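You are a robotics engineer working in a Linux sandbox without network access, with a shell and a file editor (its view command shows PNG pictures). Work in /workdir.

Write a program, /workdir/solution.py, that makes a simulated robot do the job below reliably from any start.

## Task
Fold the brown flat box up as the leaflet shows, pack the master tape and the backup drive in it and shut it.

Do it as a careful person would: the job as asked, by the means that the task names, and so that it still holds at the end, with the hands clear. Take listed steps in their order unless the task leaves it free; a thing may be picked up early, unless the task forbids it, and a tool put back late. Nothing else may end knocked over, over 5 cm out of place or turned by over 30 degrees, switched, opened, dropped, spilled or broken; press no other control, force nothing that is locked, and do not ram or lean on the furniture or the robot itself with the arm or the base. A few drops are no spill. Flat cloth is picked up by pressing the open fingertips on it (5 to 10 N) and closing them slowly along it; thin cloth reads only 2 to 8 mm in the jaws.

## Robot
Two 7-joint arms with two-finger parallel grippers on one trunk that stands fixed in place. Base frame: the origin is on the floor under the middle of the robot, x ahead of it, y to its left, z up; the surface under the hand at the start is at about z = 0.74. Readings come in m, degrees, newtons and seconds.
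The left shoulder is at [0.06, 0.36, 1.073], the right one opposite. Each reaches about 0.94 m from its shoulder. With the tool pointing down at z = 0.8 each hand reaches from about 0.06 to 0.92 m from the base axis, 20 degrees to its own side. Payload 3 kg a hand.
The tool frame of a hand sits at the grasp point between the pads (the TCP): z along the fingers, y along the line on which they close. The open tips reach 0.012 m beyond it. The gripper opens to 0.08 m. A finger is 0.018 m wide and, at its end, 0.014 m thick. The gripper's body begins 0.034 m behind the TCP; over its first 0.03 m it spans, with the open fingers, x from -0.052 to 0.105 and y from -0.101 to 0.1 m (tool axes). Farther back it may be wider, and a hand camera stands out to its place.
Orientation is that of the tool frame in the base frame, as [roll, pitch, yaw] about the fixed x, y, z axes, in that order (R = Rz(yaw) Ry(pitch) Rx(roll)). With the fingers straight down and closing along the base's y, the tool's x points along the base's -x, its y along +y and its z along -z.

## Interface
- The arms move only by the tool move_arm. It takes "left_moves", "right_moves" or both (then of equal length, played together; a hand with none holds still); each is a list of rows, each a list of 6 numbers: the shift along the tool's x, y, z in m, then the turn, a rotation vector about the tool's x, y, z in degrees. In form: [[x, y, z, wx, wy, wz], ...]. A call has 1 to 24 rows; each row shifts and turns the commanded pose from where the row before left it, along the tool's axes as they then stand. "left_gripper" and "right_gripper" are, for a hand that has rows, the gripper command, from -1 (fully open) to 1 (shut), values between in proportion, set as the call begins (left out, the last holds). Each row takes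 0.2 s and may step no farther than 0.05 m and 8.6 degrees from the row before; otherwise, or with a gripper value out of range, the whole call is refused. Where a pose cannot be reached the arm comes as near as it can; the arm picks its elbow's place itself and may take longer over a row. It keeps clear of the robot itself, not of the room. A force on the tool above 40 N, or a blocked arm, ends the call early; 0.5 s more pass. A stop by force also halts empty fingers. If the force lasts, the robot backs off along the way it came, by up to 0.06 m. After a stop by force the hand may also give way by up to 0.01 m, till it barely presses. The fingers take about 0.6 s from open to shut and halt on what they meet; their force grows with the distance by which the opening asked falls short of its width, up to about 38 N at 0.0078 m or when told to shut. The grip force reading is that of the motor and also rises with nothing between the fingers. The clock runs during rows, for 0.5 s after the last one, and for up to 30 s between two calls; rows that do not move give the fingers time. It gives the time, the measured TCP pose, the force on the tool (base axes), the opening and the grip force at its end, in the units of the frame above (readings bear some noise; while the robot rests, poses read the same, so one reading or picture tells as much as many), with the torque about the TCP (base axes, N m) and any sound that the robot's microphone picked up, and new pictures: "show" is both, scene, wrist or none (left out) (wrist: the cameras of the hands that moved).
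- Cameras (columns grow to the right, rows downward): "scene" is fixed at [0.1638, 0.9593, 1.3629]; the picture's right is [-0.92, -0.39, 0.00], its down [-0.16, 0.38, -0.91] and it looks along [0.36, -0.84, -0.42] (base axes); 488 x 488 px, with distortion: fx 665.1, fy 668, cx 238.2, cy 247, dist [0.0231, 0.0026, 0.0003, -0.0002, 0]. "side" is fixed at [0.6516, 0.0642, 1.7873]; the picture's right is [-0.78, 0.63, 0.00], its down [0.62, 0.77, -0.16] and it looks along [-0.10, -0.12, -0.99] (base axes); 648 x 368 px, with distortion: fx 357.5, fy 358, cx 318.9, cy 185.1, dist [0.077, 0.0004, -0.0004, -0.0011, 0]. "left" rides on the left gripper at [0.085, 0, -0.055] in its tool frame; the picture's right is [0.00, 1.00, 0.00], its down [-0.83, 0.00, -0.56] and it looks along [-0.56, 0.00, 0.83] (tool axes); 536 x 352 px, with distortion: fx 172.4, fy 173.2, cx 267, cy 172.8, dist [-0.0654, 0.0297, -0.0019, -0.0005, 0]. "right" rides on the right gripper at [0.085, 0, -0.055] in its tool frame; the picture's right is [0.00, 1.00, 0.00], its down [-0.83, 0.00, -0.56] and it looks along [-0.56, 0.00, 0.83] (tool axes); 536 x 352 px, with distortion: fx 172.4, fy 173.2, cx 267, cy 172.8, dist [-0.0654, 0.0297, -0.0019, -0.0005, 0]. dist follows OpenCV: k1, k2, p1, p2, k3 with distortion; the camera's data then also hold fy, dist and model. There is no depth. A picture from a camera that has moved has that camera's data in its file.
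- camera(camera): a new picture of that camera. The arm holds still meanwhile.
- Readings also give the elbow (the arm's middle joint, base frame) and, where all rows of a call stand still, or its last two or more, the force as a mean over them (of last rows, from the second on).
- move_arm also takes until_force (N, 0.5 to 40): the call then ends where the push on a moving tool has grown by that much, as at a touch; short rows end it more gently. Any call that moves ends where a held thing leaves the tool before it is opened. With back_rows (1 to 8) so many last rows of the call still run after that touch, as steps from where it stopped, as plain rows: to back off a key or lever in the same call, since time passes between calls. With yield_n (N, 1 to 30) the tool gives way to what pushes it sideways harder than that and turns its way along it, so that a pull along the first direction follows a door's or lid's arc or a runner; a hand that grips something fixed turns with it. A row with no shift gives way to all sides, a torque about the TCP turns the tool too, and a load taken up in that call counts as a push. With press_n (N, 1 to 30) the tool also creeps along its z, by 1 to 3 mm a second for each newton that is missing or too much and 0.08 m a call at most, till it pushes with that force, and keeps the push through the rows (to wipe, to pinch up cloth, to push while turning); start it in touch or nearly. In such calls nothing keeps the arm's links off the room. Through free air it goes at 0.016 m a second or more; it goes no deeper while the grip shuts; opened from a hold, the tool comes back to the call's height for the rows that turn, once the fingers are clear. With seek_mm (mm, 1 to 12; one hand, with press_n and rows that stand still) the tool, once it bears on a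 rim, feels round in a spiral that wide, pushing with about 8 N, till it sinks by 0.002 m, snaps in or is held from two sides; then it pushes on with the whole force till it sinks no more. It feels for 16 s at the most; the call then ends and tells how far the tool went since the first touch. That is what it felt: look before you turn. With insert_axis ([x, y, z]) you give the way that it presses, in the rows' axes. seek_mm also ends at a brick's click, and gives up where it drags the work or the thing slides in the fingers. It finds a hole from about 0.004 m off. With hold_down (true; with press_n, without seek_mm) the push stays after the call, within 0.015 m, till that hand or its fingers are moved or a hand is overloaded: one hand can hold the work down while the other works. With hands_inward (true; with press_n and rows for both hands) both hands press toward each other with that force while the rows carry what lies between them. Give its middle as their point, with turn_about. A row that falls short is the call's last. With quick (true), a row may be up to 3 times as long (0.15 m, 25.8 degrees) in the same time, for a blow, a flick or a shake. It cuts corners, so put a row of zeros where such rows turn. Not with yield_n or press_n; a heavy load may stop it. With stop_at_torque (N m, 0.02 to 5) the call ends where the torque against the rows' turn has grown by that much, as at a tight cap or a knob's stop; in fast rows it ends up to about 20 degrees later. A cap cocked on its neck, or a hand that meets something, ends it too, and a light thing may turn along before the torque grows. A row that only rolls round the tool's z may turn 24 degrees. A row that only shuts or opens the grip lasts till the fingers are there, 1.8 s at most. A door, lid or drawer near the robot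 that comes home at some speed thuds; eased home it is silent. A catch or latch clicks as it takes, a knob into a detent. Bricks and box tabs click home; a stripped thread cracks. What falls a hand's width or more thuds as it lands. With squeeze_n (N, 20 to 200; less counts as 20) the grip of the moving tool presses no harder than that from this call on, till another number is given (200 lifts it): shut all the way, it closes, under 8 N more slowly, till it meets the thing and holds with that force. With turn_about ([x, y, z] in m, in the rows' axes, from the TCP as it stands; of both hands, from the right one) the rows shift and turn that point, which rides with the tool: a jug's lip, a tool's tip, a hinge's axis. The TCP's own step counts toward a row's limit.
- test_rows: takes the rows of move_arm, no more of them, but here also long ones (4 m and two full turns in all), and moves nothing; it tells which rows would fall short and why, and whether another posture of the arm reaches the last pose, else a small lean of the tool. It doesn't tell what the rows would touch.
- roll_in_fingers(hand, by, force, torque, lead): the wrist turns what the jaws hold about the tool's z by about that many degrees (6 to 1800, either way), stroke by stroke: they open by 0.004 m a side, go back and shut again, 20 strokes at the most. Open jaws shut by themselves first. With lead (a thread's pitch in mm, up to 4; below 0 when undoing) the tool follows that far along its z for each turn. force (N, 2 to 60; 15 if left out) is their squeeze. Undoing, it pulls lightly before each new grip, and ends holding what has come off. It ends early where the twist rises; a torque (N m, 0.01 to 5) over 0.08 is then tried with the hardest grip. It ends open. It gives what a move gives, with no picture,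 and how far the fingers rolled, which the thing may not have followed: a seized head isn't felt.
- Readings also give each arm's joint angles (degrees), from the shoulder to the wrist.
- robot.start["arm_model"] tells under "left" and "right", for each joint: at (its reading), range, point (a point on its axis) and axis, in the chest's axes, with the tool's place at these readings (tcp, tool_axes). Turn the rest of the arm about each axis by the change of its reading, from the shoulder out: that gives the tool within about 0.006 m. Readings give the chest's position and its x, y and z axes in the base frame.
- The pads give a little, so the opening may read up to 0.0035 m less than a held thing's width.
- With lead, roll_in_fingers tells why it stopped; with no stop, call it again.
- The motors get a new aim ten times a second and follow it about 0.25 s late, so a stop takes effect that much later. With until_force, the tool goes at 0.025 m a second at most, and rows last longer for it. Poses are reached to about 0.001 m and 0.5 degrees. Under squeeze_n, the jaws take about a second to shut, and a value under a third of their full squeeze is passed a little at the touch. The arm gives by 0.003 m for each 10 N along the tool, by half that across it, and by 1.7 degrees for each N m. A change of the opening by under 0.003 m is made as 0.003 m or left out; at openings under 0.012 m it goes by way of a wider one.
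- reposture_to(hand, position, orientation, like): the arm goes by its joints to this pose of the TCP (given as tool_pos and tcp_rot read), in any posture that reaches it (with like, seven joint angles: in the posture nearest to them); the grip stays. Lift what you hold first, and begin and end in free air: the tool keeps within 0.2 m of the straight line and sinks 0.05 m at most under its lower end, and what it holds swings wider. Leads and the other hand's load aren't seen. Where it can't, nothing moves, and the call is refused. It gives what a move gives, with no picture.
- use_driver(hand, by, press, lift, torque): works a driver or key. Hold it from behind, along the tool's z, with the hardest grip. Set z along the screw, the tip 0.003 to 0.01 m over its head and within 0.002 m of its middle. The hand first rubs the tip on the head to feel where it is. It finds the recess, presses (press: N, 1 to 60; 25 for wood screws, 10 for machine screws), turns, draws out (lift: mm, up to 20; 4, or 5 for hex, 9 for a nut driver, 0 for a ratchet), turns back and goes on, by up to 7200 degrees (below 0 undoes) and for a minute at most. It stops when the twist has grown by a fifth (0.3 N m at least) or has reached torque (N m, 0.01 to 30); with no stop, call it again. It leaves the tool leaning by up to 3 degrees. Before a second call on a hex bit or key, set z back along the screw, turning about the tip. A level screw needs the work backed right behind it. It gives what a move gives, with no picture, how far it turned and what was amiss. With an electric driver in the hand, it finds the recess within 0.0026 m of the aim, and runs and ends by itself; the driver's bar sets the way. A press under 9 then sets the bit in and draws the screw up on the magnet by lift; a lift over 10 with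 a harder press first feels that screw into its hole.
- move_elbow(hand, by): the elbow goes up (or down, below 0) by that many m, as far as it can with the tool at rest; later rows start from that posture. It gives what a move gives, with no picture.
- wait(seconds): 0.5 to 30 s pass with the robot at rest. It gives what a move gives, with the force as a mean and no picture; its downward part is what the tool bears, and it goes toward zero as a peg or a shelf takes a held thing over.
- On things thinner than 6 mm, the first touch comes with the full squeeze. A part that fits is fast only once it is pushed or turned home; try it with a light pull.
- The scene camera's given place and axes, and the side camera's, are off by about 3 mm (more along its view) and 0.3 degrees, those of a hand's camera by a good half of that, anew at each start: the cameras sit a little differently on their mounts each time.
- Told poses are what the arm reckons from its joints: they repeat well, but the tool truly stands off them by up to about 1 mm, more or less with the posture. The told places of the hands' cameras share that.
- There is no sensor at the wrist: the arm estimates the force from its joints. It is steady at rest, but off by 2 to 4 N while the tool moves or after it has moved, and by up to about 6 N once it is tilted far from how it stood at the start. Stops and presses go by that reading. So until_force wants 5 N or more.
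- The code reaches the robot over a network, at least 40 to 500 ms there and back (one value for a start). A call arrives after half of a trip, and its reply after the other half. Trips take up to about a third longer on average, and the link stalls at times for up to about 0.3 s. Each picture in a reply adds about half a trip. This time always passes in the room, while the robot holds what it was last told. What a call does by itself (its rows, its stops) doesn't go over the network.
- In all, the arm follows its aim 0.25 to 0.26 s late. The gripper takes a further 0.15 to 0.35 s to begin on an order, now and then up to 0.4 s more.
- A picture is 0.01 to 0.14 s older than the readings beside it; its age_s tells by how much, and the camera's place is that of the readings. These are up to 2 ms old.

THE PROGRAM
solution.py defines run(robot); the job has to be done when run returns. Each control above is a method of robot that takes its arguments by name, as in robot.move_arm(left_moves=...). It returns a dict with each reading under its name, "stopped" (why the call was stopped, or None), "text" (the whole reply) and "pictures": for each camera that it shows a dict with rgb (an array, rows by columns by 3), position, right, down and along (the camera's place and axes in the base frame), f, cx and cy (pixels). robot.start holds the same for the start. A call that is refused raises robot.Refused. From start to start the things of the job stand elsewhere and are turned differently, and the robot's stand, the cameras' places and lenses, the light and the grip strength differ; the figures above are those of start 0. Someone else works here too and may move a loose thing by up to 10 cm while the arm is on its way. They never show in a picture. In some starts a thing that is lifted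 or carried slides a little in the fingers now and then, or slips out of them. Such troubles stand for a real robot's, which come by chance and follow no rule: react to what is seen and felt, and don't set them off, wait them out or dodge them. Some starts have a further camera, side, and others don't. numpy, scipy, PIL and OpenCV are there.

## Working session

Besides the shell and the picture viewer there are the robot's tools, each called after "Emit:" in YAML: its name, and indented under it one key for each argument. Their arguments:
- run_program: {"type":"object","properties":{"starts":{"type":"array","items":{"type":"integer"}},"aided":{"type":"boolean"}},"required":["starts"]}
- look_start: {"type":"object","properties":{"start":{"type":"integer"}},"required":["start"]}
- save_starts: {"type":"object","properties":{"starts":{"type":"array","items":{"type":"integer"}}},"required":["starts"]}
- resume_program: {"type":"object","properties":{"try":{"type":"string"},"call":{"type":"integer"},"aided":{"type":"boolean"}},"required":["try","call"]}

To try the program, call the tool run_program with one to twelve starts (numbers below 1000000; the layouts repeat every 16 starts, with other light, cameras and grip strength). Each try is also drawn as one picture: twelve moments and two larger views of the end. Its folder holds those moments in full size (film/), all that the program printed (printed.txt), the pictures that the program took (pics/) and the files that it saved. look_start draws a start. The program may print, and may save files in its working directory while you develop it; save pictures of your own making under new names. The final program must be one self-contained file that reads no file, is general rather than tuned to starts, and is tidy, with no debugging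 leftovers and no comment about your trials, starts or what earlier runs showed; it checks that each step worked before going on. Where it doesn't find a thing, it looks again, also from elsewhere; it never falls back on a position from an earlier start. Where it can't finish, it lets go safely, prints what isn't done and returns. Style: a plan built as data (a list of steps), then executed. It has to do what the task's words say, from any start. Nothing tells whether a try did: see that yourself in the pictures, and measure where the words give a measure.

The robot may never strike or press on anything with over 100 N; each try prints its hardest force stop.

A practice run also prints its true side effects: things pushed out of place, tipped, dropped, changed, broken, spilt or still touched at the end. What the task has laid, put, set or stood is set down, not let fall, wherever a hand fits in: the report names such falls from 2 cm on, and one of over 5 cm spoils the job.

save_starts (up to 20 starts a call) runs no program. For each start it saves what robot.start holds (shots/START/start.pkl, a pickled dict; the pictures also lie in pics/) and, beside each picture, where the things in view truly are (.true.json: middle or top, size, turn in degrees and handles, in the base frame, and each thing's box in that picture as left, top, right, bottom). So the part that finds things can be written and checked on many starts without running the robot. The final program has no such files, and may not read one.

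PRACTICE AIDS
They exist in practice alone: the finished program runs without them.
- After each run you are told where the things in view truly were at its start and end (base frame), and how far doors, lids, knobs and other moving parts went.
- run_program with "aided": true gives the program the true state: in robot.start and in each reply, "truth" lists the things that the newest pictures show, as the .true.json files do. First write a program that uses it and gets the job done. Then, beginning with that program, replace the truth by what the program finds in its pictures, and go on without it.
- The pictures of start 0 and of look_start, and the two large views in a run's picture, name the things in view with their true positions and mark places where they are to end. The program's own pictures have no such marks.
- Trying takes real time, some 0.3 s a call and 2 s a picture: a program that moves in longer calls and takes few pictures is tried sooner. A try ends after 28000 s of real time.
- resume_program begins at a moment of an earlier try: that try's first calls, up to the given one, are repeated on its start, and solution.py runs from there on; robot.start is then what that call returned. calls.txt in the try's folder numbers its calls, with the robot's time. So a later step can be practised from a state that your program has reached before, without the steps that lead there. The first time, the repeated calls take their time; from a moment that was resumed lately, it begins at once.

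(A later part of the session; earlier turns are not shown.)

```bash
cd /workdir; ls; cat dev/lib1.py
```

```text
__pycache__
dev
pics
runs
shots
solution.py
start0
tmp
import numpy as np, cv2, math, pickle
from scipy.spatial.transform import Rotation as Rot
np.set_printoptions(precision=1, suppress=True, linewidth=200)
TABLE = 740.0
TIP = (0, 0, 12)
def A(*v): return np.array(v, float)
def Rz(a): return Rot.from_euler('z', a, degrees=True).as_matrix()
def sind(a): return math.sin(math.radians(a))
def cosd(a): return math.cos(math.radians(a))
def wrap(a): return (a+180) % 360-180
def turn(az, lean=(0, 0)):
    """tool axes: camera towards azimuth az, the wrist leaning by lean = (deg towards +x, deg towards +y)"""
    return Rot.from_rotvec([-lean[1], lean[0], 0], degrees=True).as_matrix()@Rz(az)@np.diag([1., -1, -1])
def unturn(R, mid):
    up = -R[:, 2]; h = math.hypot(up[0], up[1])
    lean = up[:2]/h*math.degrees(math.atan2(h, up[2])) if h > 1e-9 else np.zeros(2)
    x = Rot.from_rotvec([lean[1], -lean[0], 0], degrees=True).apply(R[:, 0])
    return mid+wrap(math.degrees(math.atan2(x[1], x[0]))-mid), lean
class Frame:
    def __init__(s, x, y, yaw): s.o = A(x, y, TABLE); s.yaw = yaw; s.R = Rz(yaw)
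    def pose(s, p, az, lean=(0, 0), at=TIP):
        R = s.R@turn(az, lean)
        return s.o+s.R@A(*p)-R@A(*at), R
    def inv(s, p): return s.R.T@(A(*p)-s.o)
WORLD = Frame(0, 0, 0)
from scipy.optimize import least_squares
class Arm:
    def __init__(s,start,name):
        m=start['arm_model'][name]; C=A(*start['chest axes']).T; c=A(*start['chest position'])
        s.at=A(*m['at']); s.lo,s.hi=A(*m['range']).T; s.lo[1]=0
        s.pt=(A(*m['point'])@C.T+c)*1000; s.ax=A(*m['axis'])@C.T; s.ax/=np.linalg.norm(s.ax,axis=1)[:,None]
        s.tcp=(C@A(*m['tcp'])+c)*1000; s.R0=C@A(*m['tool_axes']).T; s.side=1 if name=='left' else -1
    def fk(s,q):
        R=np.eye(3); t=np.zeros(3); P=[];Ax=[]
        for Q,p,a in zip(Rot.from_rotvec(s.ax*(q-s.at)[:,None],degrees=True).as_matrix(),s.pt,s.ax):
            P.append(R@p+t); Ax.append(R@a); t=t+R@(p-Q@p); R=R@Q
        return R@s.tcp+t,R@s.R0,P,Ax
    def swivel(s,P):
        u=P[5]-P[0]; u/=np.linalg.norm(u); n=np.cross((0,0,1),u); n/=np.linalg.norm(n); e=P[3]-P[0]
        return s.side*math.degrees(math.atan2(e@n,e@np.cross(u,n)))
    def ik(s,pose,sw):
        def f(q):
            p,R,P,_=s.fk(q); return np.r_[p-pose[0],Rot.from_matrix(R.T@pose[1]).as_rotvec(degrees=True)*3,(s.swivel(P)-sw)*.1]
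        az=unturn(pose[1],180-s.side*90)[0]
        q0=np.clip(A(20,20,20,120,0,50,np.clip(s.side*(az-180)+40,-150,110)),s.lo+9,s.hi-9)
        r=least_squares(f,q0,bounds=(s.lo+8,s.hi-8)); return r.x,np.linalg.norm(r.fun[:6])
class Hand:
    def __init__(s, bot, name, mid): s.bot = bot; s.name = name; s.mid = mid; s.sync(); s.arm = Arm(START, name)
    def read(s, k): return s.bot.last[s.name+'_'+k]
    def meas(s): return A(*s.read('tool_pos'))*1000, Rot.from_euler('xyz', s.read('tcp_rot'), degrees=True).as_matrix()
    @property
    def width(s): return s.read('grip_width')*1000
    def sync(s): s.p, s.R = s.meas()
    def rows(s, poses, step, deg):
        p, R = s.p, s.R; out = []
        for q, Q in poses:
            a0, l0 = unturn(R, s.mid); a1, l1 = unturn(Q, s.mid); p0 = p
            n = max(1, math.ceil(max(np.linalg.norm(q-p)/step, math.hypot(a1-a0, np.linalg.norm(l1-l0))/deg)-1e-6))
            for i in range(1, n+1):
                u = i/n; p1 = p0+(q-p0)*u; R1 = turn(a0+(a1-a0)*u, l0+(l1-l0)*u)
                out.append([float(v) for v in np.r_[R.T@(p1-p)/1000, Rot.from_matrix(R.T@R1).as_rotvec(degrees=True)]]); p, R = p1, R1
        return out
    def call(s, rows, w=None, **kw):
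        kw[s.name+'_moves'] = rows
        if w is not None: kw[s.name+'_gripper'] = float(1-w/40)
        s.bot.last = s.bot.r.move_arm(**kw); s.bot.n += 1
        if s.bot.last['stopped'] and 'until_force' not in kw: log('  STOP', s.name, s.bot.n, s.bot.last['stopped'][:150])
        for l in s.bot.last['text'].split('\n'):
            if 'sound' in l or 'heard' in l or 'click' in l: log('  SND', s.bot.n, l[:100])
        return s.bot.last['stopped']
    def go(s, *poses, step=40, deg=7.5, w=None, **kw):
        rows = s.rows(poses, step, deg)
        for i in range(0, len(rows), 24):
            if s.call(rows[i:i+24], w, **kw): s.sync(); return False
        s.p, s.R = poses[-1]
        e = np.linalg.norm(s.meas()[0]-s.p)
        if e > 18:
            log('  SHORT', s.name, s.bot.n, round(e), [l[:300] for l in s.bot.last['text'].split('\n') if not l.startswith(('left', 'right', 'time', 'chest'))])
            s.sync(); log(s.bot.r.test_rows(**{s.name+'_moves': s.rows(poses[-1:], 400, 90)})['text'][:400]); s.bot.n += 1; joints(s.bot); raise SystemExit
        return True
    def free(s, *poses, **kw):
        ok = s.go(*poses, **kw); p, R = s.meas()
        e = np.linalg.norm(p-s.p); er = np.degrees(Rot.from_matrix(R.T@s.R).magnitude())
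        if e > 1.5 or er > 1:
            s.sync(); ok = s.go(poses[-1]); p, R = s.meas(); e2 = np.linalg.norm(p-poses[-1][0])
            if e2 > 1.5: log('  OFF', s.name, s.bot.n, round(e, 1), round(er, 1), round(e2, 1)); s.sync()
        return ok
    def grip(s, w, n=1, **kw): return s.call([[0]*6]*n, w, **kw)
    def shift(s, d, **kw): return s.go((s.p+A(*d), s.R), **kw)
    def axis(s): return [float(v) for v in s.R.T@A(0, 0, -1)]
    def press(s, n, rows=5, w=None, **kw):
        r = s.call([[0]*6]*rows, w, press_n=n, insert_axis=s.axis(), **kw); s.sync(); return r
    def up(s, z, **kw): return s.free((A(s.p[0], s.p[1], TABLE+z), s.R), **kw)
    def over(s, pose, z=130, **kw):
        z += TABLE; q, Q = pose; wp = []
        if s.p[2] < z-2: wp.append((A(s.p[0], s.p[1], z), s.R))
        wp.append((A(q[0], q[1], max(z, q[2])), Q))
        s.free(*wp, **kw); s.elbow()
        if q[2] < z-1: s.free(pose)
    def swivel(s): return s.arm.swivel(s.arm.fk(A(*s.read('joint angles')))[2])
    def elbow(s):
        sw = s.swivel()
        if 33 < sw < 65: return
        q, e = s.arm.ik((s.p, s.R), 48)
        s.bot.last = s.bot.r.reposture_to(hand=s.name, position=list(s.p/1000), orientation=list(Rot.from_matrix(s.R).as_euler('xyz', degrees=True)), like=list(q)); s.bot.n += 1
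        log('  ELB', s.name, s.bot.n, round(sw), '->', round(s.swivel()), round(e, 1), s.meas()[0]-s.p)
class Bot:
    def __init__(s, robot):
        global START; START = robot.start if 'arm_model' in robot.start else AM
        s.r = robot; s.last = robot.start; s.n = 0
        s.L = Hand(s, 'left', 90); s.R = Hand(s, 'right', 270)
    def cam(s, c):
        r = s.r.camera(camera=c); s.n += 1; s.truth = r.get('truth', []); return r['pictures'][c]
LOG = open('log.txt', 'w')
def log(*a): print(*a, file=LOG, flush=True)
SHORT = {'right side':'RS','left side':'LS','right back ear':'RBE','left back ear':'LBE','right front ear':'RFE','left front ear':'LFE','back wall':'BW','lid':'LID','lid flap':'LF','right lid wing':'RW','left lid wing':'LW','front wall':'FW','wall top':'WT','inner wall':'IW'}
def look(b, cam='side', tag=''):
    b.cam(cam); o = []; X = None
    for t in b.truth:
        n = t['name']
        if n == 'brown flat box':
            X = Frame(t['centre'][0]*1000, t['centre'][1]*1000, t['yaw']); o.append('box %d %d y%g t%g' % (*X.o[:2], X.yaw, t['tilt']))
        elif n[15:] in SHORT and abs(t['now']) > .5: o.append('%s=%.0f' % (SHORT[n[15:]], t['now']))
    ax = [t['pivot'] for t in b.truth if 'pivot' in t]
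    log('LOOK', b.n, tag, *o)
    return X
def st(h, X, tag='', at=TIP):
    p, R = h.meas()
    log(h.bot.n, tag, h.name[0], 'p', X.inv(p+R@A(*at)), 'F', X.R.T@A(*h.read('force')), 'w%.1f' % h.width)
def park(h):
    s = 1 if h.name == 'left' else -1
    h.over(WORLD.pose((400, s*270-60, 230), 180), z=150)
def bear(h, n):
    for i in range(6):
        f = h.read('force')[2]
        if abs(n-f) < 2.5: return True
        if not h.shift((0, 0, -max(-6, min(6, (n-f)/3.3))), step=2): return False
def land(h, X, p, az, lean=(0, 0), w=0, n=20, at=TIP, z=130):
    p = A(*p)
    h.over(X.pose(p+(0, 0, 10), az, lean, at), z=z, w=w)
    h.go(X.pose(p+(0, 0, -6), az, lean, at), step=3, until_force=6)
    bear(h, n); st(h, X, 'land', at)

def joints(b): log('  J', *[A(*h.read('joint angles')).round().astype(int) for h in (b.L, b.R)], round(b.L.swivel()), round(b.R.swivel()))
AM = {'arm_model': {'left': {'at': [2.87, 1.82, 3.45, 122.62, -0.1, 55.55, 6.44], 'range': [[-164.0, 164.0], [-99.0, 99.0], [-164.0, 164.0], [6.0, 174.0], [-164.0, 164.0], [-33.0, 179.0], [-209.0, 119.0]], 'point': [[0.06, 0.36, 0.0], [0.06, 0.36, 0.0], [0.07, 0.3595, 0.3158], [0.152, 0.3504, 0.3132], [0.5131, 0.3102, 0.1642], [0.5131, 0.3102, 0.1642], [0.6006, 0.3004, 0.0572]], 'axis': [[0.0, 0.0, -1.0], [0.05, 0.9987, 0.0], [-0.0316, 0.0016, -0.9995], [0.11, 0.9939, -0.0019], [-0.8197, 0.0918, 0.5654], [0.111, 0.9938, -0.0004], [-0.0003, 0.0004, 1.0]], 'slides': [False, False, False, False, False, False, False], 'tcp': [0.6006, 0.3003, -0.0428], 'tool_axes': [[-1.0, -0.0012, -0.0003], [-0.0012, 1.0, -0.0004], [0.0003, -0.0004, -1.0]]}, 'right': {'at': [11.46, 4.91, 5.26, 112.58, -0.47, 62.53, 16.85], 'range': [[-164.0, 164.0], [-99.0, 99.0], [-164.0, 164.0], [6.0, 174.0], [-164.0, 164.0], [-33.0, 179.0], [-209.0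, 119.0]], 'point': [[0.06, -0.36, 0.0], [0.06, -0.36, 0.0], [0.0865, -0.3546, 0.3148], [0.1653, -0.331, 0.3078], [0.5278, -0.2214, 0.2039], [0.5278, -0.2214, 0.2039], [0.612, -0.1957, 0.0969]], 'axis': [[0.0, 0.0, 1.0], [-0.1986, 0.9801, 0.0], [0.084, 0.017, 0.9963], [-0.2873, 0.9578, 0.0078], [0.8488, 0.2583, -0.4613], [-0.2909, 0.9568, 0.0006], [-0.0002, 0.0006, -1.0]], 'slides': [False, False, False, False, False, False, False], 'tcp': [0.612, -0.1957, -0.0031], 'tool_axes': [[-1.0, -0.0011, 0.0002], [-0.0011, 1.0, 0.0006], [-0.0002, 0.0006, -1.0]]}}, 'chest axes': [[1.0, 0.0004, 0.0], [-0.0004, 1.0, 0.0], [0.0, 0.0, 1.0]], 'chest position': [-0.0001, 0.0, 1.0728]}
```

```bash
cd /workdir; cat dev/ops.py; echo ------; cat dev/t.py; echo -----; cat dev/mk.sh; cat dev/lg.sh
```

```text
def vec(az): return A(cosd(az), sind(az), 0)
def ang(b, k):
    for t in b.truth:
        if SHORT.get(t['name'][15:]) == k: return t['now']
def pry(b, h, X, edge, out, az, N=21, l0=2.4, last=((0, 8, 3), (0, 6, 3))):
    d = vec(out)
    p = A(*edge, 1.5)-d*36
    h.over(X.pose(p+(0, 0, 10), az, d[:2]*l0), z=110, w=80)
    h.go(X.pose(p-(0, 0, 8), az, d[:2]*l0), step=3, until_force=5)
    s = -np.sign(h.R[:, 1]@X.R@d)      # tool y of the inner finger
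    def rep(t): h.sync(); st(h, X, t+' %.1f g%.0f' % (np.linalg.norm(unturn(X.R.T@h.R, 0)[1]), h.read('grip_force')))
    h.call([[0, s*.002, 0, 0, 0, 0]]*2, 75, squeeze_n=20)
    h.call([[0, 0, 0, s*1.7, 0, 0]]+[[0]*6]*5, press_n=N, insert_axis=h.axis())
    for k, a, n in ((2, 8, 4), (0, 8, 3))+last:
        stop = h.call([[0, 0, 0, s*.1, 0, 0]]*k+[[0, 0, 0, s*a/n, 0, 0]]*n, 0, turn_about=[0, s*(h.width/2000+.004), .012], squeeze_n=20, press_n=N, insert_axis=h.axis())
        rep('roll')
        if stop or h.read('grip_force') < 3: break
    j = -s*h.R[:, 1]; w = h.width
    h.shift(j*4+A(0, 0, 9), w=min(80, w+8), step=5)
    h.go((h.p+X.R@d*12+A(0, 0, 10), h.R), (h.p+X.R@d*16+A(0, 0, 80), h.R), step=15)
def pry_until(b, h, k, edge, out, az, **kw):
    for i in range(4):
        X = look(b, h.name, k); a = ang(b, k)
        if a > 20: return X
        pry(b, h, X, edge, out, az, **kw)
def hold(g, X, x, y, lean=12, w=80, z=110):
    s = 1 if g.name == 'right' else -1
    land(g, X, (s*x, y, 3), 90-s*90, (s*lean, 0), w=w, n=23, at=(9, 0, 12), z=z)
C = (-9, 0, 12)
def overfold(b, h, X, hinge, out, az, L=43, end=168, l1=20):
    d = vec(out); sy = -np.sign(turn(az)[:, 1]@d); at = (0, sy*14.5, 12); rho = L-9
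    def P(r, z, ln): return X.pose(A(*hinge, z)+d*r, az, d[:2]*ln, at)
    def arc(t): return P(rho*cosd(t)+1.5*sind(t), 1.5+rho*sind(t)-1.5*cosd(t), 15+(l1-15)*min(1, t/110))
    h.over(P(L+7, 9.5, 15), w=0, z=80)
    h.go(P(rho-1, 9.5, 15), *[arc(t) for t in range(35, 140, 15)], step=7); st(h, X, 'push', at)
    for t in (150, 160, end):
        h.go(arc(t), step=3); st(h, X, 'push', at); look(b, h.name)
    h.go(*[arc(t) for t in (150, 125, 100)], P(14, L+14, l1), step=12)
def ear(b, h, X, s, f):
    az = -90; k = 1 if f < 0 else .9
    def B(x, r, w, z=22): return X.pose((s*(x+7.25+w/2), f*(73+r*k), z), az)
    h.over(B(131, 36, 52), w=52, z=75)
    for pts in (((112, 43), (96, 46), (72, 38)), ((55, 13), (52, -2)), ((57, -18), (63, -30))):
        if not h.go(*[B(x, r, 52) for x, r in pts], step=7): raise SystemExit
        st(h, X, 'ear')
    h.go(B(65, -37, 30), step=5, w=30); st(h, X, 'ear')
    h.go(B(78, -37, 0), w=0, squeeze_n=20); h.grip(0); st(h, X, 'pinch')
    look(b, h.name)
    h.grip(24); h.up(80)
def chain(b, h, X, x=45):
    def B(y, z, lean, w, back=0): return X.pose((x, y, z), 0, (0, -lean), (0, -(w/2+back), 12))
    h.over(B(-174, 12, 21, 0, 14.5), w=0, z=110)
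    h.go(B(-152, 12, 21, 0, 14.5), B(-142, 29, 24, 0, 14.5), B(-128, 48, 28, 0, 14.5), B(-108, 63, 33, 0, 14.5), step=7); st(h, X, 'rise'); look(b, h.name)
    h.go(B(-86, 70, 35, 0, 14.5), B(-66, 70, 35, 0, 10), step=7); st(h, X, 'rise'); look(b, h.name)
    h.go(B(-66, 67, 35, 42), step=7, w=42); st(h, X, 'open'); look(b, h.name)
    for a in ((-52, 62, 35, 42), (-45, 53, 35, 42), (-43, 42, 20, 42), (-44, 31, 8, 38), (-50, 20, 0, 30), (-50, 12, 0, 30)):
        ok = h.go(B(*a), step=4, deg=4, w=a[3]); st(h, X, 'curl'); look(b, h.name)
        if not ok or h.read('force')[2] > 22: return
    h.go(X.pose((x, -72, 12), 0), step=3, w=0, squeeze_n=30); h.grip(0); st(h, X, 'pinch'); look(b, h.name)
    h.grip(30); h.up(90); look(b, h.name)
------
def run(robot):
    b = Bot(robot); L, R = b.L, b.R
    park(L)
    X = look(b); R.over(X.pose((90, 0, 120), -90))
    X = pry_until(b, R, 'RS', (129.5, 0), 0, -90); R.over(X.pose((200, 0, 120), 0))
    L.over(X.pose((-90, 0, 120), -90))
    X = pry_until(b, L, 'LS', (-129.5, 0), 180, -90); log('== pried', b.n)
    L.over(X.pose((-160, -35, 90), -90), z=90)
    hold(R, X, 58, 22); overfold(b, L, X, (-86.5, -35), 180, -90); X = look(b, 'left'); R.over(X.pose((160, -35, 100), -90), z=100); L.over(X.pose((-120, 22, 100), 180), z=100); log('== LS', b.n)
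    hold(L, X, 58, 22); overfold(b, R, X, (86.5, -35), 0, -90); X = look(b, 'right'); R.over(X.pose((160, 22, 100), 0), z=100); log('== RS', b.n)
    L.up(100); L.over(X.pose((-150, -100, 110), -90), z=100)
    hold(R, X, 58, 22)
    ear(b, L, X, -1, -1); X = look(b, 'left'); log('== LFE', b.n)
    L.over(X.pose((-150, 100, 90), -90), z=90)
    hold(R, X, 58, -22, z=20)
    ear(b, L, X, -1, 1); X = look(b, 'left')
    L.over(X.pose((-150, 100, 110), 180)); R.over(X.pose((150, -100, 110), -90)); log('== L ears', b.n)
    hold(L, X, 58, 160)
    ear(b, R, X, 1, -1); X = look(b, 'right'); log('== RFE', b.n)
    ear(b, R, X, 1, 1); X = look(b, 'right'); log('== RBE', b.n)
    R.over(X.pose((100, -130, 110), 0)); L.over(X.pose((-150, 100, 130), 180)); R.over(X.pose((0, -130, 110), 0), z=110); log('== ears', b.n)
    X = look(b, 'right')
    pry(b, R, X, (0, -166.5), -90, 0, last=((0, 8, 3), (0, 6, 3))); X = look(b, 'right'); log('== pry', b.n)
    R.over(X.pose((45, -180, 110), 0, (0, -22)))
    hold(L, X, 58, 90); X = look(b, 'left'); log('== held', b.n)
    chain(b, R, X)
-----
#!/bin/bash
cd /workdir/dev; cat lib1.py ops.py ${1:-t.py} > ../solution.py; python3 -m py_compile ../solution.py
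#!/bin/bash
cat $(ls -d /workdir/runs/* | tail -1)/log.txt | cut -c1-${1:-170}
```

View /workdir/tmp/leaf.png

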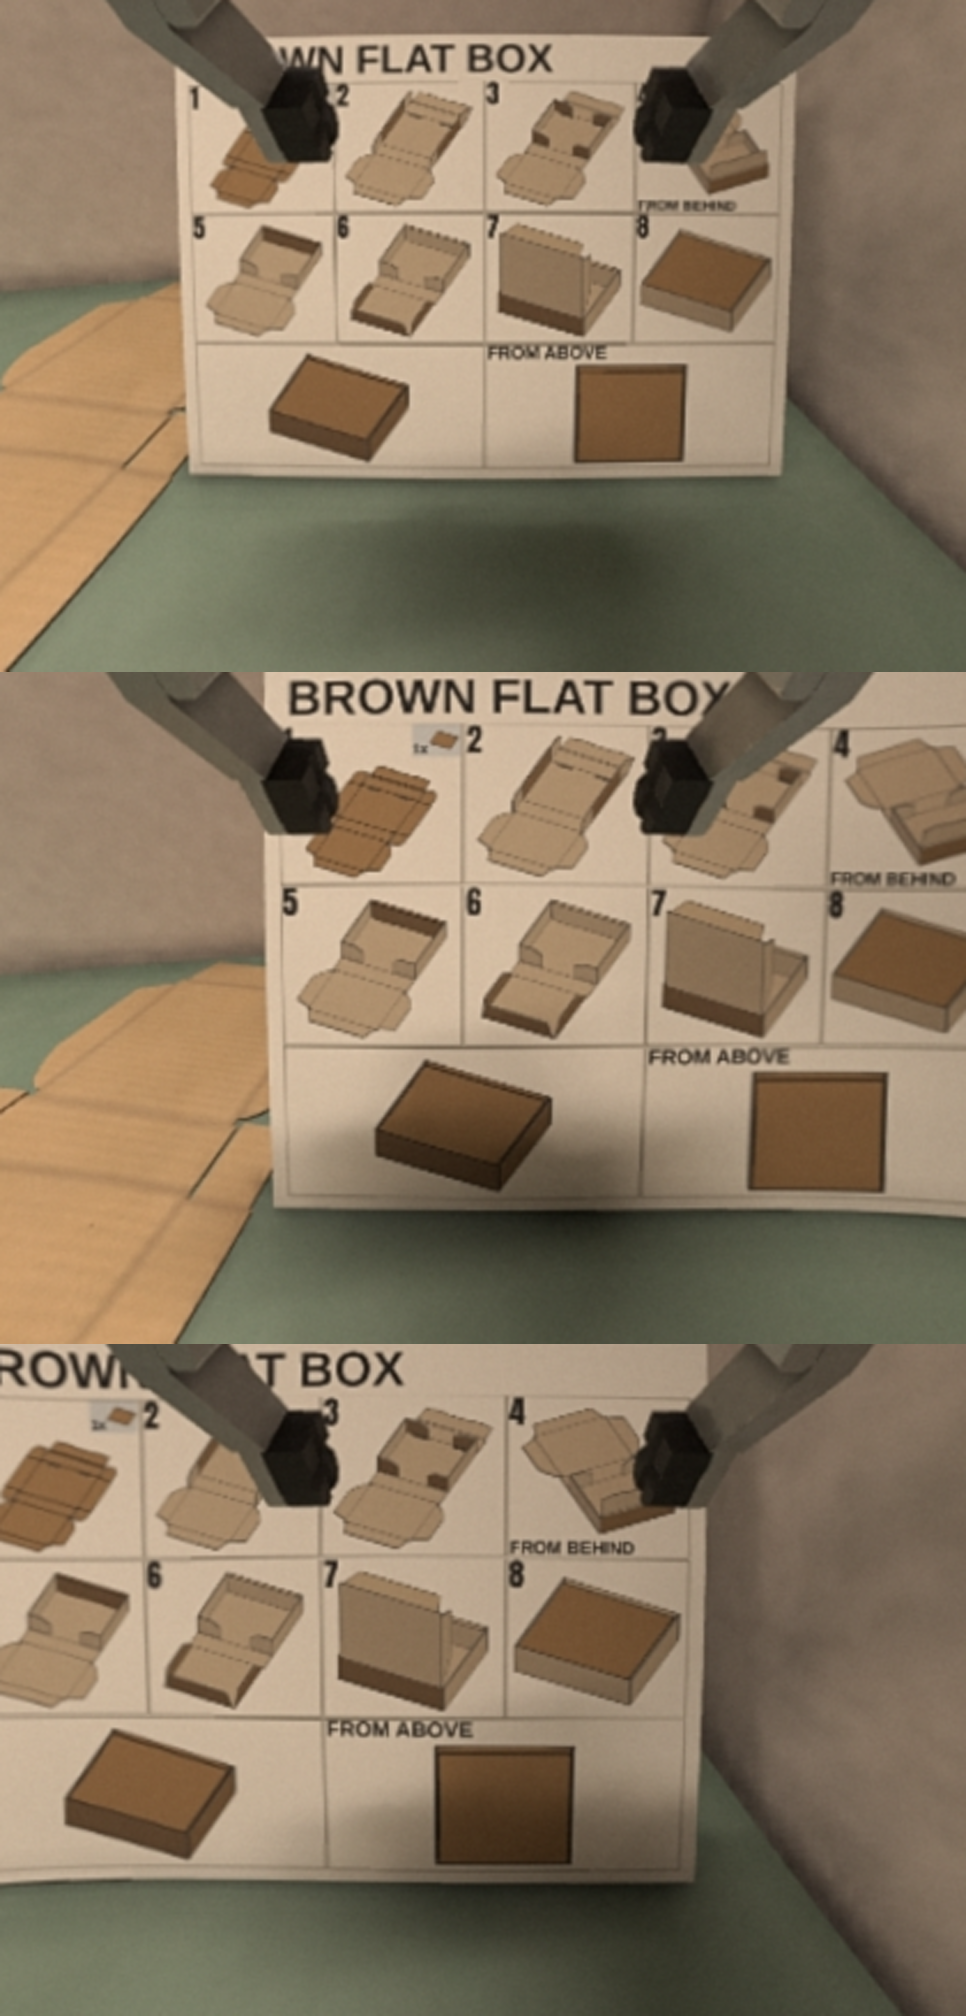

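```bash
cd /workdir; ls runs; ls runs/032_start0 runs/032_start0/pics | head -80; cat runs/032_start0/log.txt | cut -c1-170; cat tmp/cat.py
```

```text
002_start10
003_start0
004_start0
005_start0
006_start0
007_start0
008_start0
009_start0
010_start0
011_start0
012_start0
013_start0
014_start0
015_start0
016_start7
017_start0
018_start0
019_start0
020_start0
021_start0
022_start0
023_start0
024_start0
025_start0
026_start0
027_start0
028_start0
029_start0
030_start0
031_start0
032_start0
033_start0
runs/032_start0:
calls.txt
film
film.png
log.txt
pics
printed.txt
solution.py

runs/032_start0/pics:
061_left.json
061_left.png
062_left.json
062_left.png
081_left.json
081_left.png
083_left.json
083_left.png
099_right.json
099_right.png
101_right.json
101_right.png
123_left.json
123_left.png
128_left.json
128_left.png
146_left.json
146_left.png
149_left.json
149_left.png
174_right.json
174_right.png
178_right.json
178_right.png
189_right.json
189_right.png
192_right.json
192_right.png
199_right.json
199_right.png
212_right.json
212_right.png
225_left.json
225_left.png
230_right.json
230_right.png
232_right.json
232_right.png
234_right.json
234_right.png
236_right.json
236_right.png
238_right.json
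238_right.png
240_right.json
240_right.png
LOOK 1  box 512 -46 y-87 t0 LS=18 RS=19
  ELB left 3 4 -> 45 0.0 [-0.3  0.5 -0.5]
  ELB right 5 -14 -> 46 0.0 [0.1 0.3 0.4]
10 land r p [44.9 19.6  2.9] F [ 3.5 -6.4 23.1] w80.1
13 push l p [-62.9 -19.4  23.1] F [-16.1  -2.2   4.1] w0.0
14 push l p [-54.2 -18.8  14.1] F [-26.3  -4.   22.5] w0.0
LOOK 15  box 513 -48 y-87 t0 LS=158 LFE=-63 RS=19 LBE=-71
LOOK 17  box 513 -48 y-87 t0 LS=83 RS=19 LFE=-29 LBE=-33
== LS 18
24 land l p [-46.   19.2   2.3] F [-4.8 -3.9 22.9] w79.4
27 push r p [ 62.6 -19.3  23.8] F [13.2 -2.7  3.6] w0.0
28 push r p [ 54.6 -18.4  14.9] F [20.4 -4.2 21. ] w0.0
LOOK 29  box 514 -46 y-87 t0 RS=158 LS=83 RFE=-61 LBE=-33 RBE=-68 LFE=-29
LOOK 31  box 514 -46 y-87 t0 LS=83 RS=81 RFE=-28 LBE=-33 RBE=-32 LFE=-29
== RS 31
  ELB left 34 27 -> 45 0.0 [-0.1 -0.4  0.3]
40 land r p [57.8 23.   3. ] F [-0.  -2.2 23.1] w79.8
  OFF left 43 6.4 1.0 4.1
  STOP left 44 stopped in row 3 (left hand): the force on the tool passed its limit at 53 N (the readings are from after the stop); the commanded pose is now the mea
44 ear l p [-139.6 -121.    26. ] F [1.9 0.1 4.9] w51.8
45 ear l p [-84.6 -72.2  24.7] F [-0.8 -4.4 18.9] w49.0
46 ear l p [-94.4 -44.8  24.7] F [ 1.5 -6.1 16.7] w49.0
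47 ear l p [-86.3 -36.5  24.6] F [-2.2 -3.3 15.2] w30.1
49 pinch l p [-83.4 -35.7  24.8] F [ 2.8  0.8 15.5] w0.0
LOOK 50  box 607 -14 y-81 t1 LFE=-2 RFE=-21 FW=1 WT=1 RS=79 LS=137 RBE=-32 BW=-1 LBE=-25 LID=-1
LOOK 54  box 612 -27 y-79 t0 RFE=-21 LFE=-12 WT=1 RS=79 LS=83 RBE=-32 LBE=-25
== LFE 54
61 land r p [ 57.8 -21.9   2.9] F [ 2.8 -6.1 23.4] w79.8
64 ear l p [-108.8  109.2   22.3] F [-8.1  2.8  3.2] w51.1
65 ear l p [-86.6  72.   21.8] F [-0.4  2.4  0.4] w52.2
66 ear l p [-96.5  46.1  21.6] F [1.  1.4 0.6] w52.2
67 ear l p [-88.   40.4  21.7] F [-1.1  0.1 -0.2] w32.2
69 pinch l p [-84.7  39.6  21.3] F [ 1.9 -1.4  0.4] w8.8
LOOK 70  box 612 -26 y-79 t0 LBE=172 LS=89 RS=80 RFE=-21 WT=1 RBE=-32 LFE=-12
LOOK 73  box 613 -26 y-79 t0 RS=80 LBE=93 LS=77 RFE=-21 WT=1 RBE=-32 LFE=-12
  ELB right 77 21 -> 45 0.0 [0.  0.3 0.5]
== L ears 78
  ELB left 81 68 -> 48 0.0 [ 0.5 -0.5  0. ]
86 land l p [-58.  161.2   2.3] F [-6.  -5.2 20.8] w80.1
89 ear r p [ 106.5 -112.2   23.7] F [ 6.3 -3.4  6.4] w51.1
  STOP right 90 stopped in row 6 (left hand): the force on the tool passed its limit at 40 N (the readings are from after the stop); the commanded pose is now the mea
90 ear r p [ 92.9 -97.2  24.6] F [-0.9 -0.2  0.8] w51.8
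91 ear r p [ 97.4 -43.7  23.7] F [ 0.2 -5.3  7.8] w51.8
92 ear r p [ 89.  -36.9  21.3] F [-0.6 -2.   1.1] w30.4
94 pinch r p [ 86.6 -36.9  21.6] F [-0.7 -0.4  0.5] w0.0
LOOK 95  box 659 -5 y-76 t0 RFE=62 LBE=115 RS=85 LW=1 WT=1 IW=1 LS=78 RBE=-31
LOOK 98  box 659 -1 y-77 t0 RFE=38 LBE=116 LW=1 RS=82 WT=1 LS=78 IW=1 RBE=-31
== RFE 98
  STOP right 101 stopped in row 2 (right hand): the force on the tool passed its limit at 40 N (the readings are from after the stop); the commanded pose is now the me
102 ear r p [108.4 112.4  34. ] F [ 6.1  7.6 18.1] w51.4
103 ear r p [84.  74.3 29.7] F [-0.6  5.4 12.2] w52.2
104 ear r p [93.8 49.  28.3] F [-3.7  3.9  9.9] w52.5
105 ear r p [86.8 41.8 28.3] F [ 0.5  2.2 10.3] w32.5
107 pinch r p [81.7 40.8 28.5] F [-4.2 -0.5 10.2] w0.0
LOOK 108  box 601 -5 y-93 t1 RBE=-1 LW=1 BW=1 LBE=98 RS=135 LS=70 FW=-1
LOOK 111  box 598 3 y-94 t0 RBE=-5 LBE=95 RS=82 LS=72 RFE=13 FW=-1 LFE=-12
== RBE 111
== ears 116
LOOK 117  box 599 3 y-94 t0 IW=1 FW=-1 RFE=13 LBE=92 LFE=-12 LS=73 RS=81
123 roll 5.7 g17 r p [  -1.5 -125.8    7.1] F [ 6.5 -4.5 20.9] w72.1
124 roll 13.5 g17 r p [  -1.8 -124.1   12.7] F [ 4.4 -4.  24.6] w70.3
125 roll 22.3 g17 r p [  -1.9 -122.    19. ] F [ 7.6 -2.6 31.1] w62.6
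126 roll 29.0 g15 r p [  -1.7 -122.4   22.8] F [ 6.  -5.4 30.3] w52.8
LOOK 129  box 611 2 y-94 t0 IW=20 WT=2 RFE=14 LBE=92 LFE=-12 LS=73 RS=77
== pry 129
140 land l p [-58.   91.2   2.3] F [-1.9 -3.5 20.8] w80.1
LOOK 141  box 612 2 y-94 t0 LBE=92 LS=76 IW=20 RFE=14 WT=2 RBE=-5 RS=77
== held 141
144 rise r p [  45.6 -121.8   55.3] F [-1.2 -4.2 -2.1] w0.0
LOOK 145  box 617 2 y-93 t0 LBE=91 IW=49 WT=15 RFE=46 FW=32 LS=77 RS=57 RBE=-5 LFE=-15
146 rise r p [ 44.9 -75.3  65.1] F [ 0.9 -1.8 -0.1] w0.0
LOOK 147  box 617 2 y-93 t0 LBE=91 IW=53 RFE=79 WT=15 FW=68 LS=76 RS=64 RBE=-5 LFE=-21
148 open r p [ 45.3 -83.7  55.6] F [ 0.4 -1.6 -0.3] w41.6
LOOK 149  box 617 2 y-93 t0 LBE=91 RFE=82 WT=13 IW=53 FW=74 LS=76 RS=65 RBE=-5 LFE=-23
150 curl r p [ 45.8 -70.5  51.9] F [ 0.8 -5.4  2.3] w41.6
LOOK 151  box 617 2 y-93 t0 LBE=92 RFE=93 WT=16 IW=55 FW=83 LS=76 RS=67 RBE=-5 LFE=-27
152 curl r p [ 45.8 -65.   48.5] F [  5.4 -10.5  14.6] w42.3
LOOK 153  box 617 2 y-93 t0 LBE=92 RFE=101 WT=18 IW=56 BW=1 FW=87 RS=68 LS=76 RBE=-5 LFE=-28
154 curl r p [ 46.1 -61.6  49.4] F [ 7.4 -6.7 30.2] w42.7
LOOK 155  box 617 1 y-93 t1 LBE=93 RFE=111 WT=20 IW=58 BW=1 FW=93 RS=71 LS=75 RBE=-5 LFE=-29
import sys,cv2,numpy as np
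n=int(sys.argv[1]); sc=float(sys.argv[2]); ims=[]
for f in sys.argv[3:]:
    im=cv2.imread(f)
    im=cv2.resize(im,None,fx=sc,fy=sc,interpolation=cv2.INTER_CUBIC); cv2.putText(im,f.split('/')[-1][:-4],(3,14),0,0.5,(0,255,255),1); ims.append(im)
H=max(i.shape[0] for i in ims);W=max(i.shape[1] for i in ims)
M=np.zeros((H*((len(ims)+n-1)//n),W*n,3),np.uint8)
for k,im in enumerate(ims): M[k//n*H:k//n*H+im.shape[0],k%n*W:k%n*W+im.shape[1]]=im
cv2.imwrite('/workdir/tmp/a.png',M)
```

```bash
cd /workdir; cat runs/033_start0/log.txt | cut -c1-170 | head -50; sed -n 55,72p runs/033_start0/calls.txt | cut -c1-200
```

```text
  ELB left 2 -5 -> 48 0.0 [0.2 0.1 0.5]
LOOK 3  box 510 -46 y-88 t0
  ELB right 5 1 -> 44 0.0 [0.2 0.  0.9]
LOOK 6 RS box 510 -46 y-88 t0
12 roll 5.5 g17 r p [88.6  1.   6.9] F [ 4.9 -3.  18.9] w72.4
13 roll 13.8 g18 r p [86.6  0.9 12.7] F [ 7.7 -2.3 26.3] w70.0
14 roll 22.5 g18 r p [84.4  1.2 19.3] F [ 6.  -3.1 32.1] w62.3
15 roll 29.0 g0 r p [83.1  0.4 16.9] F [-3.5 -0.5  6.4] w29.7
LOOK 18 RS box 511 -37 y-89 t0 RS=22
LOOK 21 LS box 511 -37 y-89 t0 RS=22
27 roll 5.5 g17 l p [-88.1   0.4   6.2] F [-5.8 -4.8 18.4] w72.8
28 roll 13.4 g18 l p [-86.2   0.7  11.8] F [-5.3 -5.  26.5] w70.7
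29 roll 22.2 g15 l p [-84.1   1.1  18.5] F [-3.4 -1.8 26.8] w62.3
30 roll 29.1 g13 l p [-84.9   1.4  22.1] F [-6.  -2.8 24.7] w52.2
  STOP left 31 stopped in row 3 (left hand): the force on the tool passed its limit at 40 N (the readings are from after the stop); the commanded pose is now the mea
LOOK 33 LS box 514 -53 y-88 t0 LS=23 RS=22
== pried 33
  ELB left 35 29 -> 50 0.0 [0.2 0.  0.5]
41 land r p [58.5 22.4  3. ] F [ 3.5 -3.6 20.7] w80.1
44 push l p [-68.6 -35.3  33. ] F [-3.7  1.2  5.6] w0.0
45 push l p [-58.8 -35.4  24.4] F [-7.2  0.1  9.9] w0.0
LOOK 46  box 514 -53 y-88 t0 LS=140 RS=22 LFE=-10 LBE=-10
47 push l p [-56.2 -35.3  21.2] F [-8.1 -1.1 14.7] w0.0
LOOK 48  box 514 -53 y-88 t0 LS=145 RS=22 LFE=-24 LBE=-23
49 push l p [-54.5 -35.3  18.8] F [-8.1 -0.5 18.4] w0.0
LOOK 50  box 514 -53 y-88 t0 LS=150 RS=22 LFE=-41 LBE=-40
LOOK 52  box 514 -53 y-88 t0 RS=22 LS=80 LFE=-21 LBE=-21
== LS 54
  ELB left 56 66 -> 46 0.0 [-0.2 -0.3 -0.4]
61 land l p [-57.5  22.1   2.2] F [-4.8 -3.5 22.7] w80.1
  STOP right 63 stopped in row 2 (right hand): the force on the tool passed its limit at 40 N (the readings are from after the stop); the commanded pose is now the me
64 push r p [ 67.4 -34.7  30.5] F [ 1.1 -1.  -2.4] w33.9
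65 push r p [ 58.  -34.9  21.1] F [2.5 0.4 2.3] w34.3
LOOK 66  box 516 -46 y-89 t0 RS=5 LS=80 LBE=-21 LFE=-21
67 push r p [ 56.3 -34.4  17.7] F [ 5.7 -2.2  9.1] w33.9
LOOK 68  box 517 -44 y-89 t0 LS=80 LBE=-21 LFE=-21
69 push r p [ 55.6 -34.2  16.5] F [ 9.3 -3.7 18.1] w33.9
LOOK 70  box 517 -44 y-89 t0 LS=80 LBE=-21 LFE=-21
LOOK 72  box 517 -44 y-89 t0 LS=80 RS=10 LBE=-21 LFE=-21
== RS 73
  ELB left 77 16 -> 47 0.0 [ 0.   0.4 -0.4]
82 land r p [57.7 22.6  3.1] F [ 4.  -4.3 21. ] w80.1
85 ear l p [-105.3 -111.3   22.2] F [-1.6 -1.1 -0.5] w52.2
86 ear l p [-85.4 -71.6  22. ] F [-1.4 -2.5  1.4] w52.2
87 ear l p [-96.8 -43.7  22.3] F [ 0.4 -1.8  1.5] w52.5
88 ear l p [-88.2 -36.6  21.6] F [-1.1 -1.5 -0.4] w32.5
90 pinch l p [-84.4 -36.6  21.9] F [2.5 0.7 0.3] w9.1
LOOK 91  box 518 -44 y-89 t0 LFE=172 LS=88 RS=10 LBE=-21
LOOK 94  box 518 -44 y-89 t0 RS=10 LFE=95 LS=76 LBE=-21
== LFE 94
55 78.4 s camera
56 79.4 s move_arm
57 79.5 s camera
58 80.5 s move_arm
59 80.5 s camera
60 82.8 s move_arm
61 82.8 s camera
62 86.6 s move_arm
63 90.0 s move_arm
64 91.5 s move_arm
65 92.8 s reposture_to
66 94.0 s move_arm
67 95.8 s move_arm
68 97.0 s move_arm
69 98.0 s move_arm
70 98.7 s move_arm
71 100.2 s move_arm
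72 101.5 s move_arm
```

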